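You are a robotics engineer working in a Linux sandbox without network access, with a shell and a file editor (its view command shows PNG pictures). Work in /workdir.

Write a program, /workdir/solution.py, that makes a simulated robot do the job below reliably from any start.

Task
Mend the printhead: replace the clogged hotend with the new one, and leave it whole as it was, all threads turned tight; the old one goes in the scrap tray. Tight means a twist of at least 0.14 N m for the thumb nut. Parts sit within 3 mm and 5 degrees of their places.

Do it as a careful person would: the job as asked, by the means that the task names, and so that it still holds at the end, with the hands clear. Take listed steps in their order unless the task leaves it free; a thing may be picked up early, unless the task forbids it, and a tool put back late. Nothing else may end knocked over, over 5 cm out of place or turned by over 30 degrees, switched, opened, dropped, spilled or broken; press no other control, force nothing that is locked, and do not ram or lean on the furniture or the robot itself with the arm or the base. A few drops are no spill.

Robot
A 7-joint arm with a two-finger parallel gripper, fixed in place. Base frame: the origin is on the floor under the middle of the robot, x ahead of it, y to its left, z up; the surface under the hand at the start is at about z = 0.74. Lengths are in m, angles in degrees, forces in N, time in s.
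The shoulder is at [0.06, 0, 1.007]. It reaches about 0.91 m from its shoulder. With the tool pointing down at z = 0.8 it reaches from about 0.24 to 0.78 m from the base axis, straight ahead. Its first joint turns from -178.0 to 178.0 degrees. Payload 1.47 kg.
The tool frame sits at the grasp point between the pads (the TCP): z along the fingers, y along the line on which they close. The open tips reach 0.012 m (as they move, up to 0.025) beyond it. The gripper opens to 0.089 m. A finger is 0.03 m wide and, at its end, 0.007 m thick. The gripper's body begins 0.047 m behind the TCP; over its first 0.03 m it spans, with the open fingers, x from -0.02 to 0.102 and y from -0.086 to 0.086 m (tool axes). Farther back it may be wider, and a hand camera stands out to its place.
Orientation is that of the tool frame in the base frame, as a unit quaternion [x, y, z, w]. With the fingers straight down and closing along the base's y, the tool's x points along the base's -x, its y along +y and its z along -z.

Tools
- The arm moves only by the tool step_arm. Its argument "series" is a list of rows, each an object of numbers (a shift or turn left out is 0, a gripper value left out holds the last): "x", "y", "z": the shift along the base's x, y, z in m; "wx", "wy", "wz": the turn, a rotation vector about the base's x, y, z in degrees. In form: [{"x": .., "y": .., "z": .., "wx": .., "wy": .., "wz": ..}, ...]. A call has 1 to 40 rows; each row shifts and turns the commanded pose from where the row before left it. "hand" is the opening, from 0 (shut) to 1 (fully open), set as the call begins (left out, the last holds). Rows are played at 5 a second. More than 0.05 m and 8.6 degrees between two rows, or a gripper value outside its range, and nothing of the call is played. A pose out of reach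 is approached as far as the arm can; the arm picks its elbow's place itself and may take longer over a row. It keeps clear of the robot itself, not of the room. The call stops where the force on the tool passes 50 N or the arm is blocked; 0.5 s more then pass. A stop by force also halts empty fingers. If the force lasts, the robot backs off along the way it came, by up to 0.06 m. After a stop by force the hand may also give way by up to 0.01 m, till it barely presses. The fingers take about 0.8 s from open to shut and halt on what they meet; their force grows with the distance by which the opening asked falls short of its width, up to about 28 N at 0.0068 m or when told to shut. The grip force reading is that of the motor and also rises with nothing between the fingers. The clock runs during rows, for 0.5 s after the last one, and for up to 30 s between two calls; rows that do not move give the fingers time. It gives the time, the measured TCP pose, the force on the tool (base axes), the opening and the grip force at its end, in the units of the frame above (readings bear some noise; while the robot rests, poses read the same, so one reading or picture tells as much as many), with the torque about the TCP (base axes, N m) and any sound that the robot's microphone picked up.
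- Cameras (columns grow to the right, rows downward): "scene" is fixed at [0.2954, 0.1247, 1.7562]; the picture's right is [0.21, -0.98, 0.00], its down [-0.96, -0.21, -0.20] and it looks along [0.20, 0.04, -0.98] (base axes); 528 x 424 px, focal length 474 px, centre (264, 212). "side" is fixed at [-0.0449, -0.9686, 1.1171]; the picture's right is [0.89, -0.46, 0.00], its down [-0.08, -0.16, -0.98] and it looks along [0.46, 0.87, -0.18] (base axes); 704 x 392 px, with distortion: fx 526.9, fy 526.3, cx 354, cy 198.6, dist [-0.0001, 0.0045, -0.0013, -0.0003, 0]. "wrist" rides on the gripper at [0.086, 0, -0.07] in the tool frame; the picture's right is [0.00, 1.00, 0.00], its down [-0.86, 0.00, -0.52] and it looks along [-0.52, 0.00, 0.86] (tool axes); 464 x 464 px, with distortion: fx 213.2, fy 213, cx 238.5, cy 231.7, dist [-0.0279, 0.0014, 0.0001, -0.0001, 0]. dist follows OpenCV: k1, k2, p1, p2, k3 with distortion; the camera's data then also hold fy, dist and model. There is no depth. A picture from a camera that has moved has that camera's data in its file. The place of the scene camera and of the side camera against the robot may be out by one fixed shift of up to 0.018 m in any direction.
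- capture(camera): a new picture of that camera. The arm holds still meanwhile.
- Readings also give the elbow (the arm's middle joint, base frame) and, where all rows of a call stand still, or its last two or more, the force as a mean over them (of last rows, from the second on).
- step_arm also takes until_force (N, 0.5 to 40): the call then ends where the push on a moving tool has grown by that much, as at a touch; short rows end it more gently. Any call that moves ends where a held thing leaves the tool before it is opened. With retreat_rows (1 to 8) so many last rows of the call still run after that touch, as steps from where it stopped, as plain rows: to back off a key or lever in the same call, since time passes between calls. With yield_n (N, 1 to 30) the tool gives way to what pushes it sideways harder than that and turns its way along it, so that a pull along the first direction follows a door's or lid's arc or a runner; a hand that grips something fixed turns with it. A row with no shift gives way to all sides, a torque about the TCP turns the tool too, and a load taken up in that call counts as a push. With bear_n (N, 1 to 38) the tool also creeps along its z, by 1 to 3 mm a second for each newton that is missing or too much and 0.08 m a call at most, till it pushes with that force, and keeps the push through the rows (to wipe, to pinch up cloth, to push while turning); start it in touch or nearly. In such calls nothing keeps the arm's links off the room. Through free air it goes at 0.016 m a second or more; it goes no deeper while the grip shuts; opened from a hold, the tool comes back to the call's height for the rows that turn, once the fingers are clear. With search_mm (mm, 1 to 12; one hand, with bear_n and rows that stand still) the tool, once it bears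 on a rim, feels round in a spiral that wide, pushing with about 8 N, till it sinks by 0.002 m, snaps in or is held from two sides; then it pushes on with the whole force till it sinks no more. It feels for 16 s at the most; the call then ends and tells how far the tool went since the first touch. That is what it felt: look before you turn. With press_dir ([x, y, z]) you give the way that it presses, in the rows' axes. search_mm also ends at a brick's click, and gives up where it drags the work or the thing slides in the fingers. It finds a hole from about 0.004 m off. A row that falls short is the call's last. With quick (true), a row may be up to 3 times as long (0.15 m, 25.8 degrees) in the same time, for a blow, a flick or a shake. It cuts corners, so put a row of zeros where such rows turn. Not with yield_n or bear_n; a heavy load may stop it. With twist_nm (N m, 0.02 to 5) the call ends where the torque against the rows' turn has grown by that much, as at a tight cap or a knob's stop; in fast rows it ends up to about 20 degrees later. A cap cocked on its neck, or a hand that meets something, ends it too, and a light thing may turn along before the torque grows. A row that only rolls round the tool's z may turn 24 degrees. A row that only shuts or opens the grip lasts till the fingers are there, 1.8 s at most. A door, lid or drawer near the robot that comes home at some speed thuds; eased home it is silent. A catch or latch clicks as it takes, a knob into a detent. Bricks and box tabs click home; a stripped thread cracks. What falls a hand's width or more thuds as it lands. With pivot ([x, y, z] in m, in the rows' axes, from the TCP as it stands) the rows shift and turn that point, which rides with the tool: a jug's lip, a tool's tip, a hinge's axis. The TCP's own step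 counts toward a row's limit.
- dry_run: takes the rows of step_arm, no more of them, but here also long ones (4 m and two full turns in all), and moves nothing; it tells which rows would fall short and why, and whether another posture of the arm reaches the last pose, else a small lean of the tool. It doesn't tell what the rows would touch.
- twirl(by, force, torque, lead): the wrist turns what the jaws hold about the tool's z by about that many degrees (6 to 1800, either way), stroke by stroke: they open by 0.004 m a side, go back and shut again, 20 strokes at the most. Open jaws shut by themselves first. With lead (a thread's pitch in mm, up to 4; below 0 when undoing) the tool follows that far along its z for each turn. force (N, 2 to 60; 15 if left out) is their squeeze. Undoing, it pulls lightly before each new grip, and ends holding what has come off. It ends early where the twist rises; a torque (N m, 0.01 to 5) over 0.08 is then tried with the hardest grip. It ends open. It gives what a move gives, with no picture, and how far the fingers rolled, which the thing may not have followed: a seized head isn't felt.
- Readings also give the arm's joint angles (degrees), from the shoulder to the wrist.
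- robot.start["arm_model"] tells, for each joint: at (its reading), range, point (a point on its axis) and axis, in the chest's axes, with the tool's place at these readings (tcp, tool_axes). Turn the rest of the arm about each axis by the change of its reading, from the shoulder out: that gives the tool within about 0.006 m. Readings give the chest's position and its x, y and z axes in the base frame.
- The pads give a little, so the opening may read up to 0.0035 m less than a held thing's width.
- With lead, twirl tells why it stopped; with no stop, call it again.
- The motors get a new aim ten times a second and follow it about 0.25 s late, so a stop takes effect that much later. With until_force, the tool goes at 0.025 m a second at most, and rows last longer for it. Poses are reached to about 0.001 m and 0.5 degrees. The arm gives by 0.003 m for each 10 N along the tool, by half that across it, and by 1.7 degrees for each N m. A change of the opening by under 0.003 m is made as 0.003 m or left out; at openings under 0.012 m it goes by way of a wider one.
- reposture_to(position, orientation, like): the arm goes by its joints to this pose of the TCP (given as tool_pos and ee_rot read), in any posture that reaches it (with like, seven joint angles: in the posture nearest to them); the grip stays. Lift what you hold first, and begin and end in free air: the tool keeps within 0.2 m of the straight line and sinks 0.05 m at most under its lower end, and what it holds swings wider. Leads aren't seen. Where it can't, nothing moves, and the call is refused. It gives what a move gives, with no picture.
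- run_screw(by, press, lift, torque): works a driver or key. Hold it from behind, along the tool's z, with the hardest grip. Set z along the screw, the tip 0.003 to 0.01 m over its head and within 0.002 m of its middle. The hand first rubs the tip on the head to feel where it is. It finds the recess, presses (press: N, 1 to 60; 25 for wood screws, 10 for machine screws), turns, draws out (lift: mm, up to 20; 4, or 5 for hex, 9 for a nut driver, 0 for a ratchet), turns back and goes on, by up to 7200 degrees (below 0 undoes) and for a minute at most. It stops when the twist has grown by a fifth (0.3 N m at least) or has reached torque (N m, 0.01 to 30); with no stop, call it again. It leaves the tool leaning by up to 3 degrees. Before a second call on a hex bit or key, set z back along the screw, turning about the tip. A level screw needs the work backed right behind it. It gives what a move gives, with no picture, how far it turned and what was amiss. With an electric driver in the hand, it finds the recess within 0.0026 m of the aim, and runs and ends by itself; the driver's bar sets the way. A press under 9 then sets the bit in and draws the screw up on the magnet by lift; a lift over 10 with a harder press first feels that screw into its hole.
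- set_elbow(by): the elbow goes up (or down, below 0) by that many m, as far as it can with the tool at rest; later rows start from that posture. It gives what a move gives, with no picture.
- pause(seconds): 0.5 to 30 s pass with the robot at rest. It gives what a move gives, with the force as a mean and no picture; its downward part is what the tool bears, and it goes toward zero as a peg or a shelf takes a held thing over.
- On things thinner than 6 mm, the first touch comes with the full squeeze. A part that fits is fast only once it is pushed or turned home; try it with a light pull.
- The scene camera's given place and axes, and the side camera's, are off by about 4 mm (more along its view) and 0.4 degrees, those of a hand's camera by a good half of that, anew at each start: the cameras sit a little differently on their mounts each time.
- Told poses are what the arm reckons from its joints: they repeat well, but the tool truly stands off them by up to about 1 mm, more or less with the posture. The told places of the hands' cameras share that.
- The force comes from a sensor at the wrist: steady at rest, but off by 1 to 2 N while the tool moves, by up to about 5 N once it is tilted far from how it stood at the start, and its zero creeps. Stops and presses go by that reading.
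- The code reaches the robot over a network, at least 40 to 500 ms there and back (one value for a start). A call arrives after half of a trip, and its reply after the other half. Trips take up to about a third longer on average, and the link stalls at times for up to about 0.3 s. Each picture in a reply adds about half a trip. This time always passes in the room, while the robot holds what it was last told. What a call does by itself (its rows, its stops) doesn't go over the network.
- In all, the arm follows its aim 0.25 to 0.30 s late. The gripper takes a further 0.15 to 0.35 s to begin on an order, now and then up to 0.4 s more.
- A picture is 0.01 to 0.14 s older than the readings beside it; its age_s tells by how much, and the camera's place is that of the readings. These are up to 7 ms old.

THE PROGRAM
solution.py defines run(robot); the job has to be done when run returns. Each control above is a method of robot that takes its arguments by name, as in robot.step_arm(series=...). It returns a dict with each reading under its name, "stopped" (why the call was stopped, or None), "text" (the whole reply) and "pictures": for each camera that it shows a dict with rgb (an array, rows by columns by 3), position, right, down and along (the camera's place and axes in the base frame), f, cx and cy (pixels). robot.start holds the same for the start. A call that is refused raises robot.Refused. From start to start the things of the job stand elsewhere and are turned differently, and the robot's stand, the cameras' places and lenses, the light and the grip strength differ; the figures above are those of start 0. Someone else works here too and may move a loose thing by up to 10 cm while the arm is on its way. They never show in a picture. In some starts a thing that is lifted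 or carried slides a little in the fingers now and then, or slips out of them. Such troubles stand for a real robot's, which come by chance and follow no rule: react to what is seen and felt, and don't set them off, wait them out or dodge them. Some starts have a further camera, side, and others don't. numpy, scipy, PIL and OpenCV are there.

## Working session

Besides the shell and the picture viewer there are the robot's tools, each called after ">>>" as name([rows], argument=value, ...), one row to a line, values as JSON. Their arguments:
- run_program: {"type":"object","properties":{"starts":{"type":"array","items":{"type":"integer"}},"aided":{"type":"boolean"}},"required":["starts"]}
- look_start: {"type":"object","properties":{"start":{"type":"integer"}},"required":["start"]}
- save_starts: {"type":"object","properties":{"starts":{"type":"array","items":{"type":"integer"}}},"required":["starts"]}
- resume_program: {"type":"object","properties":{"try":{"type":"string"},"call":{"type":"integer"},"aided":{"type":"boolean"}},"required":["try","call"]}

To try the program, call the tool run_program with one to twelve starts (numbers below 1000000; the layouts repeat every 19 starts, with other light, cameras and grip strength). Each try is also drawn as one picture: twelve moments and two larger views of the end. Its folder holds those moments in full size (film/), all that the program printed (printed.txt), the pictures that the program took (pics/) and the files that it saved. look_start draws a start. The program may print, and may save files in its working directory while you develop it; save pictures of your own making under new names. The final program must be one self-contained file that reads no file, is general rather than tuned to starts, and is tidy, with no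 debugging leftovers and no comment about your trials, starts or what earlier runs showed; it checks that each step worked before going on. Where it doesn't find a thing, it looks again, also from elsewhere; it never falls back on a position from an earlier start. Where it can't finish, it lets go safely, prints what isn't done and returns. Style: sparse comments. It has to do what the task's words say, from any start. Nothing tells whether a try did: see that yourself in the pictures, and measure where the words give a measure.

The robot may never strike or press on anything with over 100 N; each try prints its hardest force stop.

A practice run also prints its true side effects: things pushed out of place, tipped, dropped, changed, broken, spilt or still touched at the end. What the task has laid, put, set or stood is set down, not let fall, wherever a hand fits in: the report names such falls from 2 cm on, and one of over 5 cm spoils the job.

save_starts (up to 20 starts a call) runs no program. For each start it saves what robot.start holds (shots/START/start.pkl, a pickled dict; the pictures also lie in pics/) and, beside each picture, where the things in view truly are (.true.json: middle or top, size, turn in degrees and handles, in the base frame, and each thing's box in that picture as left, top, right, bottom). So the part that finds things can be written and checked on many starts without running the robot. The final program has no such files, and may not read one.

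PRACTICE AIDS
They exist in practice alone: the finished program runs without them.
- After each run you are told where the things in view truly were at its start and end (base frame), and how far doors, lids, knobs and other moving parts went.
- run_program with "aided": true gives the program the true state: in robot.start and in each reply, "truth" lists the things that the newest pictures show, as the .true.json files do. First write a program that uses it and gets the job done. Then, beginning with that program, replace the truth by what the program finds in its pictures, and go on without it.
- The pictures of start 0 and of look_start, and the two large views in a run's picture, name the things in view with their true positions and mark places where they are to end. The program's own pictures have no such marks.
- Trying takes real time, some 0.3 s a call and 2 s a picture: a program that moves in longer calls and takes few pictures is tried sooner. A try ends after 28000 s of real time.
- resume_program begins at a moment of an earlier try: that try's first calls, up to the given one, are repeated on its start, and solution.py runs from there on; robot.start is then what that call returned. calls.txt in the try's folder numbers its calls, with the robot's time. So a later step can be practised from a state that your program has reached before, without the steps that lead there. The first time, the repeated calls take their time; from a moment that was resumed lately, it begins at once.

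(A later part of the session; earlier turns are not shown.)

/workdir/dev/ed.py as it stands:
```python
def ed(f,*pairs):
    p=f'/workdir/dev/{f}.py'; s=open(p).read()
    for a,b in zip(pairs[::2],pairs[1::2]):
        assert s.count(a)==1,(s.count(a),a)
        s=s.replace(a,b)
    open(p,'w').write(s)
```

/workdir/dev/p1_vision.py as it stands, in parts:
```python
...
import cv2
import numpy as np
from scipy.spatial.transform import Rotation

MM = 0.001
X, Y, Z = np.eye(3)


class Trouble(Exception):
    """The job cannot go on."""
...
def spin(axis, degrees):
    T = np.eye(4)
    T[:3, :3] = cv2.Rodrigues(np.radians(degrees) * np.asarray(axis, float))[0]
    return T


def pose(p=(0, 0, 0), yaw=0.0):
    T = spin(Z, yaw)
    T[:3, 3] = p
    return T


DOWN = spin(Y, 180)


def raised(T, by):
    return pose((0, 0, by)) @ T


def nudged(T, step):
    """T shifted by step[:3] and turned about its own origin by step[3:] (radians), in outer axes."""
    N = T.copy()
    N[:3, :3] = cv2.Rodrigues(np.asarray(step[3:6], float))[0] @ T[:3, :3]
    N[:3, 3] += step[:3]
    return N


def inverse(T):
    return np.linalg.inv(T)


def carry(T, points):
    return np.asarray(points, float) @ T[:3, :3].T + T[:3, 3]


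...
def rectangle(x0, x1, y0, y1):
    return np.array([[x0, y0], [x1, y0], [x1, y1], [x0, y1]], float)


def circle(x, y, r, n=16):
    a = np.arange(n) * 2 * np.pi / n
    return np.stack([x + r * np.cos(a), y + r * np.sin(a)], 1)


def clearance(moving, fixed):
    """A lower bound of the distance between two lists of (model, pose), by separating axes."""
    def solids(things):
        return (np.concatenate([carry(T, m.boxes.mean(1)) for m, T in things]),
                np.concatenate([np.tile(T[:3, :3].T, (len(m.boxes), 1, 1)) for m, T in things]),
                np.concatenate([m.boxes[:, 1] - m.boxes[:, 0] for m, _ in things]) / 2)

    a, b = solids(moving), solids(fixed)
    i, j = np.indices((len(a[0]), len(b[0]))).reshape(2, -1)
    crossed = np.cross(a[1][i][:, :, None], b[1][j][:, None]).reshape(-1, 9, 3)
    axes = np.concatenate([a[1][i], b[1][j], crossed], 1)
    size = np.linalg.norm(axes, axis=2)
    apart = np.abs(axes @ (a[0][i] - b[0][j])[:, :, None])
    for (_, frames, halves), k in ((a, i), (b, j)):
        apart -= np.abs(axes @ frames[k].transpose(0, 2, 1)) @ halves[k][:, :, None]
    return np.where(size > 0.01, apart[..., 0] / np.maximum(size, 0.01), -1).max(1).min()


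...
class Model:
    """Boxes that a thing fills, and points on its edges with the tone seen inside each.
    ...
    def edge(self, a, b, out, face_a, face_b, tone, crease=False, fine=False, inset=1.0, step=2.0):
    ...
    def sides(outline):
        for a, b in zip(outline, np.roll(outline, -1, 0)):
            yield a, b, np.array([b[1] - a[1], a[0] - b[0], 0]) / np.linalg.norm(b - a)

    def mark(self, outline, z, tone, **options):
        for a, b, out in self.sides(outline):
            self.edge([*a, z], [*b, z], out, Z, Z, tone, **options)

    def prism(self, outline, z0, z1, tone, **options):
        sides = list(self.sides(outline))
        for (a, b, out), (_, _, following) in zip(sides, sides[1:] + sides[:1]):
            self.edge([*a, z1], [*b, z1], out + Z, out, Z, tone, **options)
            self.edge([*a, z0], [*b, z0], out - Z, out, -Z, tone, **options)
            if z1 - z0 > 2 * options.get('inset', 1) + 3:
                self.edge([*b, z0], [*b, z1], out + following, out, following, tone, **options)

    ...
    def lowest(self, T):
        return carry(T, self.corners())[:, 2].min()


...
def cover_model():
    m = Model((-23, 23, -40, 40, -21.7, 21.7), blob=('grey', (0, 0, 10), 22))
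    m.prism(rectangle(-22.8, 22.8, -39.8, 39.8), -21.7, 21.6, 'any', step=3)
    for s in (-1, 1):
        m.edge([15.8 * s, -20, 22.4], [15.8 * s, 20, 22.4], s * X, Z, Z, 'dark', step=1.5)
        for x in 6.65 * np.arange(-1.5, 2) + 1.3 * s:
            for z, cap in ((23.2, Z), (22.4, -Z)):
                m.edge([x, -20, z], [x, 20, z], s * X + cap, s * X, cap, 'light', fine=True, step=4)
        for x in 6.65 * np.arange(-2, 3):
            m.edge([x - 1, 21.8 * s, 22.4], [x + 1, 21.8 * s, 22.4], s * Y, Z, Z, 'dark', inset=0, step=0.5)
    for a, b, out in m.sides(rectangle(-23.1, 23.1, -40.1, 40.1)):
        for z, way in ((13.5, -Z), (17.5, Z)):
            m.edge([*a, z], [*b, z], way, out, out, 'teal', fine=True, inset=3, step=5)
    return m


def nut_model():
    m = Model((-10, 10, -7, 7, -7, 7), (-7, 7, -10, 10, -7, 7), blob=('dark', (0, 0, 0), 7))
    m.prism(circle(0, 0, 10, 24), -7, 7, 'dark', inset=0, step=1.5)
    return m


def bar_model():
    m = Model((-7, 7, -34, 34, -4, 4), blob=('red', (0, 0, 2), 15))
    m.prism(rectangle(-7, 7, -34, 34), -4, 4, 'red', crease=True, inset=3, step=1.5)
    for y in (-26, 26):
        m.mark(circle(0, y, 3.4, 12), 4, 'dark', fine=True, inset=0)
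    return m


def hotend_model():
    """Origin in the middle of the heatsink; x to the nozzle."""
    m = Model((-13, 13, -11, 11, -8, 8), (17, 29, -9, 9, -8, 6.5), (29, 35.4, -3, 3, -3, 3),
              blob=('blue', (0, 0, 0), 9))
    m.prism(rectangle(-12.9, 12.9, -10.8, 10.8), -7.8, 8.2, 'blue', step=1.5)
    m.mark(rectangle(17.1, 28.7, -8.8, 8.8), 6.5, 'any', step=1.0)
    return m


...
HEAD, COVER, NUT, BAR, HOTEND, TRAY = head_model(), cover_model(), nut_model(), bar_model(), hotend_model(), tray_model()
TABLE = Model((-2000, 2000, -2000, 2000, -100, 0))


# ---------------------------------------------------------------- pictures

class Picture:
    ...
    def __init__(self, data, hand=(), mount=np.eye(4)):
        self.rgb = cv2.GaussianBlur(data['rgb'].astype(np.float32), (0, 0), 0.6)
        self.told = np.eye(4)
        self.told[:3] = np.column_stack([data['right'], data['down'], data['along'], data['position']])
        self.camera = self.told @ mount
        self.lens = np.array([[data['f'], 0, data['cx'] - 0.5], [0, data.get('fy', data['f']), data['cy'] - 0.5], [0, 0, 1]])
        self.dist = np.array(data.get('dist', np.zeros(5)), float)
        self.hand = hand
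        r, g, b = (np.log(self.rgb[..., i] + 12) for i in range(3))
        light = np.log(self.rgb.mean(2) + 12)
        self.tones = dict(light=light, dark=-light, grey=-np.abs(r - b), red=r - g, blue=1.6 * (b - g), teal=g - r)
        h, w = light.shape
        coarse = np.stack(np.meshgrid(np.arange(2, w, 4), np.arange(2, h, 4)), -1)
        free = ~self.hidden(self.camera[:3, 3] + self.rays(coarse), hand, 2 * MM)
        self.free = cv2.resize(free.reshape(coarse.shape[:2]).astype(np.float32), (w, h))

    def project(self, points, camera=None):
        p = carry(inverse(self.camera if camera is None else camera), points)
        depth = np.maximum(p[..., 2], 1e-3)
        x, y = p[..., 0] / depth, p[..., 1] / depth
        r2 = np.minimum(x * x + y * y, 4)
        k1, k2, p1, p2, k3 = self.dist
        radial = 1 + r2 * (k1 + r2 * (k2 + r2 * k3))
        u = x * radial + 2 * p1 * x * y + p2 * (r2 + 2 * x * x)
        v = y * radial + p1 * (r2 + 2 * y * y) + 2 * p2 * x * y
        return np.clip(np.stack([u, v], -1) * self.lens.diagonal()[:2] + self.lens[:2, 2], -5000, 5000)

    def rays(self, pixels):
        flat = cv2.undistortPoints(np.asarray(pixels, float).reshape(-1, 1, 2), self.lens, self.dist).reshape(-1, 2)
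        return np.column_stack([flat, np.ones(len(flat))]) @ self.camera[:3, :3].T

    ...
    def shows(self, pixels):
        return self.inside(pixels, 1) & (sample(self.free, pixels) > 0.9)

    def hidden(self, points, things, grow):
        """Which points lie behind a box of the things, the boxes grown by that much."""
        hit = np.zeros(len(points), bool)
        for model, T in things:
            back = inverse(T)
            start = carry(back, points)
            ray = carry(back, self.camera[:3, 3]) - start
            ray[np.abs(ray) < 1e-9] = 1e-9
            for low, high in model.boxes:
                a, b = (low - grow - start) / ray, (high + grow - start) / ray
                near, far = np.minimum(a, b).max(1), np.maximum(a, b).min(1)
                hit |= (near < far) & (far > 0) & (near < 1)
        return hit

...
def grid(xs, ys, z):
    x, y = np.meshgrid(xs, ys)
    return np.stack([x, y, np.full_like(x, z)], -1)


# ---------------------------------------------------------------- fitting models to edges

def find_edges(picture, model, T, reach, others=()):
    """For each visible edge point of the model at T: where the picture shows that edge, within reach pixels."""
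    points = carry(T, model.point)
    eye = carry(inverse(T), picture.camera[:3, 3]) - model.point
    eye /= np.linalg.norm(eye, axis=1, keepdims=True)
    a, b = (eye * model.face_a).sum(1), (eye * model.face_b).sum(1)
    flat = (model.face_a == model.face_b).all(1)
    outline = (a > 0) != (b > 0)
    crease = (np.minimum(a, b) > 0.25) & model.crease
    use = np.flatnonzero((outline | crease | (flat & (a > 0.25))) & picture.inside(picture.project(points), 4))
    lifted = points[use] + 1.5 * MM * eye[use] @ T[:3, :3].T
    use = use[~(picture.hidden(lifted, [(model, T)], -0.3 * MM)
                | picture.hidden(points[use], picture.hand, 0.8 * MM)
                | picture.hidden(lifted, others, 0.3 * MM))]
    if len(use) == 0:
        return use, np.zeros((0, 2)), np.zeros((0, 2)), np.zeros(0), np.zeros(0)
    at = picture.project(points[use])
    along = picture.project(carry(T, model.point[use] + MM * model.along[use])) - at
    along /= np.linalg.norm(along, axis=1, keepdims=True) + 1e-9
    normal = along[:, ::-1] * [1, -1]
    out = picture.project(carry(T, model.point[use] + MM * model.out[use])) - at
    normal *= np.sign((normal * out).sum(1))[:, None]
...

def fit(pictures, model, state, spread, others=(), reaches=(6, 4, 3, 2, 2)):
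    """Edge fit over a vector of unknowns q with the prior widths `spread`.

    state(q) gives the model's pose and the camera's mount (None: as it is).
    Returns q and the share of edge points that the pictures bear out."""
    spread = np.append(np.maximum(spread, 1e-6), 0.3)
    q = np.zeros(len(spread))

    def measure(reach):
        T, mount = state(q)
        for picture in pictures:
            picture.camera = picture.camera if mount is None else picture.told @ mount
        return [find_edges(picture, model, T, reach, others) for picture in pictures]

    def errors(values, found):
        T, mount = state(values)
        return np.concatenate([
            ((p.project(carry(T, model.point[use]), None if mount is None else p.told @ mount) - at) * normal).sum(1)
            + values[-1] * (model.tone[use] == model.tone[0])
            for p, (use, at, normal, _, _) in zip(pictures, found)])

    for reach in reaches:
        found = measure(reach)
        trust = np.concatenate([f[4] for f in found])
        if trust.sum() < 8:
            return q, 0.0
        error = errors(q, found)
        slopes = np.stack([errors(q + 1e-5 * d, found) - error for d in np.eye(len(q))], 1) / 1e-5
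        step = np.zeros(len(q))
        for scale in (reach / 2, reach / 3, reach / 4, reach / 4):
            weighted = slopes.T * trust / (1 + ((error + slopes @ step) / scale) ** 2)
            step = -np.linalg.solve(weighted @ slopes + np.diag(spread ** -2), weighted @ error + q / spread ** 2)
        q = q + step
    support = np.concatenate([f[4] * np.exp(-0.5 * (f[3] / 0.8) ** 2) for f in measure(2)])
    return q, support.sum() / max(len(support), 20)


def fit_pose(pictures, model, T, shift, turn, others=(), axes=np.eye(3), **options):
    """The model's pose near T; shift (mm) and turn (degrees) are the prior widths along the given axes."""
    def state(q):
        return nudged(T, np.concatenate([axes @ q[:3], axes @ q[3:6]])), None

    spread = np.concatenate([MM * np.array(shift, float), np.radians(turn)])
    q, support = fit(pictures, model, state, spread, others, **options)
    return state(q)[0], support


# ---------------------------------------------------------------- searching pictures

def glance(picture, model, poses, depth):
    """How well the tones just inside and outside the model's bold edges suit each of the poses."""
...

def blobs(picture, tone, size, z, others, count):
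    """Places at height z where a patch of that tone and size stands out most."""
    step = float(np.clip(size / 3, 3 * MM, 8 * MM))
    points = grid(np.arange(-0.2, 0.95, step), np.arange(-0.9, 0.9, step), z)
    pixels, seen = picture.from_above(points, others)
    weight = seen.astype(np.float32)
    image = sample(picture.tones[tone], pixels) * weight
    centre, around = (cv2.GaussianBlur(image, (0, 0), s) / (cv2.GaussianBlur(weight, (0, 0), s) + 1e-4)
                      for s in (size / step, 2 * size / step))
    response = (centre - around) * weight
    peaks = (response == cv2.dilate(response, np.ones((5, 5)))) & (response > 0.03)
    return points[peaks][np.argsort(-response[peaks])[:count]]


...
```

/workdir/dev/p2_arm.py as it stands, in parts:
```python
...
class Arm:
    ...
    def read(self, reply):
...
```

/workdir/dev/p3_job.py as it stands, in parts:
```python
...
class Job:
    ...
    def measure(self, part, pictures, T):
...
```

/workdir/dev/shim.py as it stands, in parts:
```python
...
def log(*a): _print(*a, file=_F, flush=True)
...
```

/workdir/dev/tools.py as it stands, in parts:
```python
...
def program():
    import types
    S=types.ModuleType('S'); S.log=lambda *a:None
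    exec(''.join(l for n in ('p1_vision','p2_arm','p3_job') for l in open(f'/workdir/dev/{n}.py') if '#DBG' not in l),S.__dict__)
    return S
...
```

View /workdir/pics/v.png

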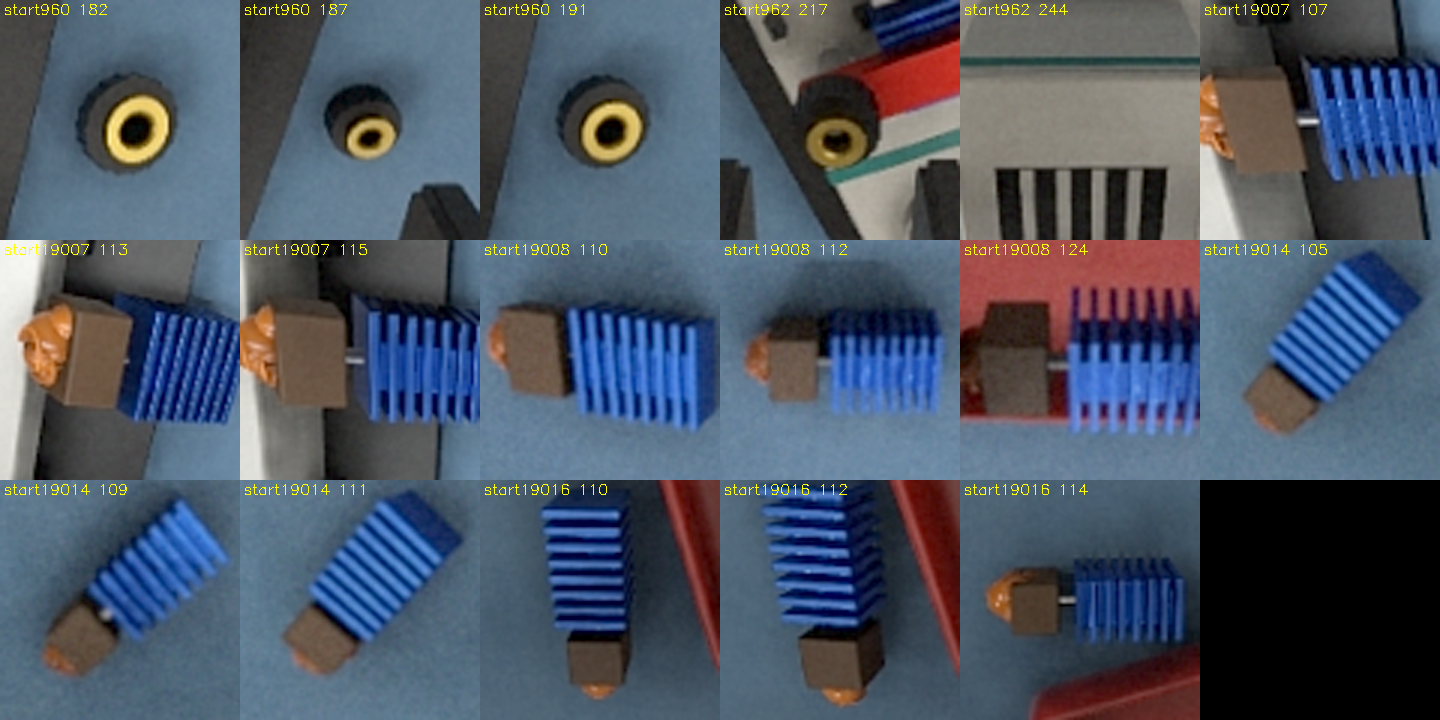

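```bash
cd /workdir/dev; mkdir -p old; cp p1_vision.py p2_arm.py p3_job.py shim.py old/; python3 - <<'E'
from ed import ed
ed('p1_vision',
'''import numpy as np
from scipy.spatial.transform import Rotation

MM = 0.001
X, Y, Z = np.eye(3)
''','''import numpy as np
from scipy.ndimage import maximum_filter
from scipy.spatial.transform import Rotation

MM = 0.001
X, Y, Z = np.eye(3)
CHANCE = np.random.default_rng(0)
''',
'''DOWN = spin(Y, 180)
''','''DOWN = spin(Y, 180)
FACES = [pose(), DOWN, spin(X, 90), spin(X, -90), spin(Y, 90), spin(Y, -90)]
QUARTER_TURNS = np.array([pose(yaw=yaw) @ face for face in FACES for yaw in (0, 90, 180, 270)])
''',
'''def clearance(moving, fixed):''','''def grid(xs, ys, zs):
    return np.stack(np.meshgrid(xs, ys, zs, indexing='ij'), -1).astype(float)


def hidden(eye, points, things, grow):
    """Which points lie behind a box of the things, the boxes grown by that much."""
    hit = np.zeros(len(points), bool)
    for model, T in things:
        back = inverse(T)
        start = carry(back, points).T[:, None].astype(np.float32)
        ray = carry(back, eye)[:, None, None].astype(np.float32) - start
        ray[np.abs(ray) < 1e-9] = 1e-9
        low, high = (model.boxes + [[-grow], [grow]]).transpose(1, 2, 0)[..., None].astype(np.float32)
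        a, b = (low - start) / ray, (high - start) / ray
        near, far = np.minimum(a, b).max(0), np.maximum(a, b).min(0)
        hit |= ((near < far) & (far > 0) & (near < 1)).any(0)
    return hit


def clearance(moving, fixed):''',
'''    def mark(self, outline, z, tone, **options):
        for a, b, out in self.sides(outline):
            self.edge([*a, z], [*b, z], out, Z, Z, tone, **options)
''','''    def mark(self, outline, z, tone, face=np.eye(4), **options):
        for a, b, out in self.sides(outline):
            self.edge(*carry(face, [[*a, z], [*b, z], out, Z, Z]), tone, **options)
''',
'''blob=('grey', (0, 0, 10), 22))''','''blob=('grey', (0, 0, 0), 22))''',
'''        for z, way in ((13.5, -Z), (17.5, Z)):
            m.edge([*a, z], [*b, z], way, out, out, 'teal', fine=True, inset=3, step=5)
    return m
''','''        for z, way in ((13.2, -Z), (17.1, Z)):
            m.edge([*a, z], [*b, z], way, out, out, 'teal', fine=True, inset=3, step=5)
    m.edge([23, -11.5, -0.5], [23, 11.5, -0.5], Z, X, X, 'dark', step=1)
    for s in (-1, 1):
        m.edge([23, 11.5 * s, -0.5], [23, 11.5 * s, -15], s * Y, X, X, 'dark', step=1)
    return m
''',
'''    m = Model((-10, 10, -7, 7, -7, 7), (-7, 7, -10, 10, -7, 7), blob=('dark', (0, 0, 0), 7))
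    m.prism(circle(0, 0, 10, 24), -7, 7, 'dark', inset=0, step=1.5)
    return m
''','''    m = Model((-10, 10, -4, 4, -3, 7), (-4, 4, -10, 10, -3, 7), (-7.2, 7.2, -7.2, 7.2, -3, 7), (-5, 5, -5, 5, -7, -3),
              blob=('dark', (0, 0, 2), 7))
    m.prism(circle(0, 0, 10, 24), -3, 7, 'dark', inset=0, step=1.5)
    m.mark(circle(0, 0, 3, 12), 7, 'dark', fine=True, inset=0)
    m.mark(circle(0, 0, 6, 36), 7, 'brass', DOWN, inset=0)
    m.mark(circle(0, 0, 3, 12), 7, 'dark', DOWN, fine=True, inset=0)
    return m
''',
'''    for y in (-26, 26):
        m.mark(circle(0, y, 3.4, 12), 4, 'dark', fine=True, inset=0)
''','''    for y, face in itertools.product((-26, 26), FACES[:2]):
        m.mark(circle(0, y, 3.4, 12), 4, 'dark', face, fine=True, inset=0)
''',
'''(17, 29, -9, 9, -8, 6.5)''','''(17, 29, -9, 9, -6, 6)''',
'''    m.prism(rectangle(-12.9, 12.9, -10.8, 10.8), -7.8, 8.2, 'blue', step=1.5)
    m.mark(rectangle(17.1, 28.7, -8.8, 8.8), 6.5, 'any', step=1.0)
''','''    m.prism(rectangle(-12.9, 12.9, -10.8, 10.8), -7.9, 7.9, 'blue', step=1.5)
    m.prism(rectangle(17.1, 28.8, -8.8, 8.8), -6, 6, 'any', crease=True, step=1.2)
''',
'''TABLE = Model((-2000, 2000, -2000, 2000, -100, 0))
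''','''TABLE = Model((-2000, 2000, -2000, 2000, -100, 0))
LEAFLET = Model((-218, 218, 0, 330, -120, 0))
for side in (-X, X):
    LEAFLET.edge(210 * side, 210 * side + 320 * Y, side, Z, Z, 'light', step=5)
''',
'''red=r - g, blue=1.6 * (b - g), teal=g - r)''','''red=r - g, blue=1.6 * (b - g), teal=g - r,
                          brass=r - b)''',
'''free = ~self.hidden(self.camera[:3, 3] + self.rays(coarse), hand, 2 * MM)''','''free = ~hidden(self.eye, self.eye + self.rays(coarse), hand, 2 * MM)''',
'''    def project(self, points, camera=None):''','''    @property
    def eye(self):
        return self.camera[:3, 3]

    def project(self, points, camera=None):''',
)
s=open('p1_vision.py').read()
a=s.index('    def hidden(self, points'); b=s.index('# ---------------------------------------------------------------- fitting')
s=s[:a]+'''    def in_sight(self, points, others=()):
        """The pixels of the points, and which of them nothing known hides."""
        pixels = self.project(points)
        seen = self.shows(pixels)
        seen[seen] = ~hidden(self.eye, points[seen], others, 2 * MM)
        return pixels, seen

    def colour(self, points):
        return np.median(sample(self.rgb, self.project(points)).reshape(-1, 3), 0) + 12


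def sample(image, pixels):
    flat = pixels.astype(np.float32).reshape(len(pixels), -1, 2)
    values = cv2.remap(image, flat, None, cv2.INTER_LINEAR, borderMode=cv2.BORDER_REPLICATE)
    return values.reshape(pixels.shape[:-1] + image.shape[2:])


'''+s[b:]
s=s.replace('''picture.hidden(lifted, [(model, T)], -0.3 * MM)
                | picture.hidden(points[use], picture.hand, 0.8 * MM)
                | picture.hidden(lifted, others, 0.3 * MM))]''','''hidden(picture.eye, lifted, [(model, T)], -0.3 * MM)
                | hidden(picture.eye, points[use], picture.hand, 0.8 * MM)
                | hidden(picture.eye, lifted, others, 0.3 * MM))]''')
s=s.replace('picture.camera[:3, 3]','picture.eye')
a=s.index('def fit(pictures'); b=s.index('    spread = np.append(')
s=s[:a]+'''def bearing(pictures, model, T, others=()):
    """For each visible edge point of the model at T: how well the pictures bear it out, from 0 to 1."""
    found = [find_edges(picture, model, T, 2, others) for picture in pictures]
    return np.concatenate([trust * np.exp(-0.5 * (offset / 0.8) ** 2) for *_, offset, trust in found])


def support(pictures, model, T, others=()):
    borne = bearing(pictures, model, T, others)
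    return borne.sum() / max(len(borne), 20)


def fit(pictures, model, state, spread, others=(), reaches=(6, 4, 3, 2, 2)):
    """Edge fit over a vector of unknowns q with the prior widths `spread`; gives state(q).

    state(q) is the model's pose and the camera's mount (None: as it is).
    One more unknown takes up how far blur swells or shrinks the outline."""
'''+s[b:]
s=s.replace('''            return q, 0.0
''','''            break
''').replace('''    support = np.concatenate([f[4] * np.exp(-0.5 * (f[3] / 0.8) ** 2) for f in measure(2)])
    return q, support.sum() / max(len(support), 20)
''','''    return state(q)
''')
a=s.index('    def measure(reach):'); b=s.index('    def errors(')
s=s[:a]+s[b:]
s=s.replace('''        found = measure(reach)
''','''        T, mount = state(q)
        for picture in pictures if mount is not None else ():
            picture.camera = picture.told @ mount
        found = [find_edges(picture, model, T, reach, others) for picture in pictures]
''')
a=s.index('def fit_pose('); b=s.index('# ---------------------------------------------------------------- searching')
s=s[:a]+'''def fit_pose(pictures, model, T, shift, turn, others=(), axes=np.eye(3), **options):
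    """The model's pose near T, and its support; shift (mm) and turn (degrees) are the prior widths along the axes."""
    def state(q):
        return nudged(T, np.concatenate([axes @ q[:3], axes @ q[3:6]])), None

    fitted, _ = fit(pictures, model, state, [*MM * np.array(shift), *np.radians(turn)], others, **options)
    return fitted, support(pictures, model, fitted, others)


'''+s[b:]
a=s.index('def blobs(')
s=s[:a]+'''def blobs(pictures, model, middle, radius, levels, others, count):
    """The places round the middle, at these levels, where the pictures best show the model's patch of tone."""
    tone, _, size = model.blob
    step = float(np.clip(size / 3, 3, 8))
    span = np.arange(-radius, radius, step * MM)
    points = grid(middle[0] + span, middle[1] + span, levels)
    total = 0
    for picture in pictures:
        pixels, seen = picture.in_sight(points, others)
        weight = seen.astype(np.float32)
        image = sample(picture.tones[tone], pixels) * weight
        centre, around = (cv2.GaussianBlur(image, (0, 0), s) / (cv2.GaussianBlur(weight, (0, 0), s) + 1e-4)
                          for s in (size / step, 2 * size / step))
        total += (centre - around).reshape(weight.shape) * weight / len(pictures)
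    peaks = (total == maximum_filter(total, (5, 5, 9))) & (total > 0.03)
    return points[peaks][np.argsort(-total[peaks])[:count]]


def scattered(poses, pivot, spread):
    """The poses shifted and turned about the pivot at random; spread gives the six widths."""
    steps = CHANCE.normal(size=(len(poses), 6)) * spread
    moved = poses.copy()
    moved[:, :3, :3] = Rotation.from_rotvec(steps[:, 3:]).as_matrix() @ poses[:, :3, :3]
    moved[:, :3, 3] += steps[:, :3] + (poses - moved)[:, :3, :3] @ pivot
    return moved


def find(pictures, model, centre, faces, level=None, others=()):
    """Poses of the model with its patch of tone near the centre, as (evidence, support, pose), best first.

    It lies on one of the faces, on a surface at the level if that is given; with no faces it may lean any way."""
    _, anchor, size = model.blob
    anchor = MM * np.array(anchor)
    radius = np.linalg.norm(model.point - anchor, axis=1).max()
    depth = max(2.5 * MM, radius / 35, size * MM / 6)
    free = np.array([1, 1, level is None, not faces, not faces, 1], float)
    spread = free * np.repeat([depth, 1.5 * depth / radius], 3)

    starts = [pose(centre - carry(face, anchor)) @ face for face in faces or QUARTER_TURNS]
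    if level is not None:
        starts = [raised(T, level - model.lowest(T)) for T in starts]
    poses = scattered(np.repeat(starts, 4000 // len(starts), 0), anchor, np.append(spread[:3], 9 * free[3:]))
    for keep, width in ((16, 1), (12, 0.7), (8, 0.4), (4, 0)):
        scores = sum(glance(picture, model, poses, depth) for picture in pictures) / len(pictures)
        order = np.argsort(-scores)
        kinds = np.einsum('nij,kij->nk', poses[order], QUARTER_TURNS).argmax(1)
        best = order[np.sort(np.unique(kinds, return_index=True)[1])[:keep]]
        best = best[scores[best] > max(0.2, scores.max() - 0.15 - 0.2 * width)]
        if len(best) == 0:
            return []
        poses = np.concatenate([poses[best], scattered(np.repeat(poses[best], 100, 0), anchor, width * spread)])
    found = []
    for T in poses[:len(best)]:
        T, _ = fit_pose(pictures, model, T, 5 * free[:3] + (0, 0, 0.5), 8 * free[3:], others)
        borne = bearing(pictures, model, T, others)
        tones = np.mean([glance(picture, model, T[None], depth) for picture in pictures])
        merit = (borne.sum() / max(len(borne), 20) + tones) / 2
        found.append(((merit - 0.3) * len(borne), merit, T))
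    return sorted(found, key=lambda f: -f[0])


def find_leaflet(pictures, head, white):
    """The pose of the leaning sheet behind the printhead, from the line on which it stands; or None."""
    step = 4 * MM
    points = carry(head, grid(np.arange(-0.6, 0.6, step), np.arange(0.06, 0.6, step), 0)[:, :, 0])
    paper = np.zeros(points.shape[:2], bool)
    for picture in pictures:
        pixels, seen = picture.in_sight(points, [(HEAD, head), (COVER, head @ pose((0, 0, 0.054)))])
        logs = np.log((sample(picture.rgb, pixels) + 12) / white)
        paper |= seen & (np.ptp(logs, axis=2) < 0.2) & (logs.mean(2) > -0.35)
    _, labels, stats, _ = cv2.connectedComponentsWithStats(paper.astype(np.uint8))
    areas = stats[1:, cv2.CC_STAT_AREA] * step ** 2
    if len(areas) == 0 or areas.max() < 0.01:
        return None
    local = carry(inverse(head), points[labels == 1 + areas.argmax()])[:, :2].astype(np.float32)
    hull = cv2.approxPolyDP(cv2.convexHull(local), 1.5 * step, True)[:, 0].astype(float)
    a, b, _ = max(Model.sides(hull), key=lambda s: np.linalg.norm(s[1] - s[0]) * max(0, -s[2][1]) ** 4)
    foot = head @ pose((*(a + b) / 2, 0), np.degrees(np.arctan2(*(b - a)[::-1])))
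    poses = np.array([foot @ pose((x, 0, 0)) @ spin(X, 56) for x in np.arange(-0.15, 0.15, 0.003)])
    return poses[sum(glance(picture, LEAFLET, poses, 0.008) for picture in pictures).argmax()]
'''
open('p1_vision.py','w').write(s)
E
sed -n '/^def find_edges/,/^def blobs/p' p1_vision.py | sed -n '52,125p'
```

```text
    found = [find_edges(picture, model, T, 2, others) for picture in pictures]
    return np.concatenate([trust * np.exp(-0.5 * (offset / 0.8) ** 2) for *_, offset, trust in found])


def support(pictures, model, T, others=()):
    borne = bearing(pictures, model, T, others)
    return borne.sum() / max(len(borne), 20)


def fit(pictures, model, state, spread, others=(), reaches=(6, 4, 3, 2, 2)):
    """Edge fit over a vector of unknowns q with the prior widths `spread`; gives state(q).

    state(q) is the model's pose and the camera's mount (None: as it is).
    One more unknown takes up how far blur swells or shrinks the outline."""
    spread = np.append(np.maximum(spread, 1e-6), 0.3)
    q = np.zeros(len(spread))

    def errors(values, found):
        T, mount = state(values)
        return np.concatenate([
            ((p.project(carry(T, model.point[use]), None if mount is None else p.told @ mount) - at) * normal).sum(1)
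            + values[-1] * (model.tone[use] == model.tone[0])
            for p, (use, at, normal, _, _) in zip(pictures, found)])

    for reach in reaches:
        T, mount = state(q)
        for picture in pictures if mount is not None else ():
            picture.camera = picture.told @ mount
        found = [find_edges(picture, model, T, reach, others) for picture in pictures]
        trust = np.concatenate([f[4] for f in found])
        if trust.sum() < 8:
            break
        error = errors(q, found)
        slopes = np.stack([errors(q + 1e-5 * d, found) - error for d in np.eye(len(q))], 1) / 1e-5
        step = np.zeros(len(q))
        for scale in (reach / 2, reach / 3, reach / 4, reach / 4):
            weighted = slopes.T * trust / (1 + ((error + slopes @ step) / scale) ** 2)
            step = -np.linalg.solve(weighted @ slopes + np.diag(spread ** -2), weighted @ error + q / spread ** 2)
        q = q + step
    return state(q)


def fit_pose(pictures, model, T, shift, turn, others=(), axes=np.eye(3), **options):
    """The model's pose near T, and its support; shift (mm) and turn (degrees) are the prior widths along the axes."""
    def state(q):
        return nudged(T, np.concatenate([axes @ q[:3], axes @ q[3:6]])), None

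    fitted, _ = fit(pictures, model, state, [*MM * np.array(shift), *np.radians(turn)], others, **options)
    return fitted, support(pictures, model, fitted, others)


# ---------------------------------------------------------------- searching pictures

def glance(picture, model, poses, depth):
    """How well the tones just inside and outside the model's bold edges suit each of the poses."""
    pick = np.flatnonzero(~model.fine)
    pick = pick[::max(1, len(pick) // 150)]
    point, out, tone = model.point[pick], model.out[pick], model.tone[pick]
    R, t = poses[:, :3, :3], poses[:, None, :3, 3]
    eye = (picture.eye - t) @ R - point
    a, b = ((eye * face[pick]).sum(2) > 0 for face in (model.face_a, model.face_b))
    facing = (a != b) | (a & (model.face_a == model.face_b).all(1)[pick])
    inner, outer = (picture.project((point + s * depth * out) @ R.transpose(0, 2, 1) + t) for s in (-1, 1))
    contrast = np.abs(np.log(sample(picture.rgb, inner) + 12) - np.log(sample(picture.rgb, outer) + 12)).max(2) - 0.1
    for name in set(tone) - {'any'}:
        own = tone == name
        contrast[:, own] = sample(picture.tones[name], inner[:, own]) - sample(picture.tones[name], outer[:, own])
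    seen = facing & picture.shows(inner) & picture.shows(outer)
    return (np.clip(contrast / 0.35, -1, 1) * seen).sum(1) / (0.7 * seen.sum(1) + 0.3 * facing.sum(1) + 1)


def blobs(pictures, model, middle, radius, levels, others, count):
```

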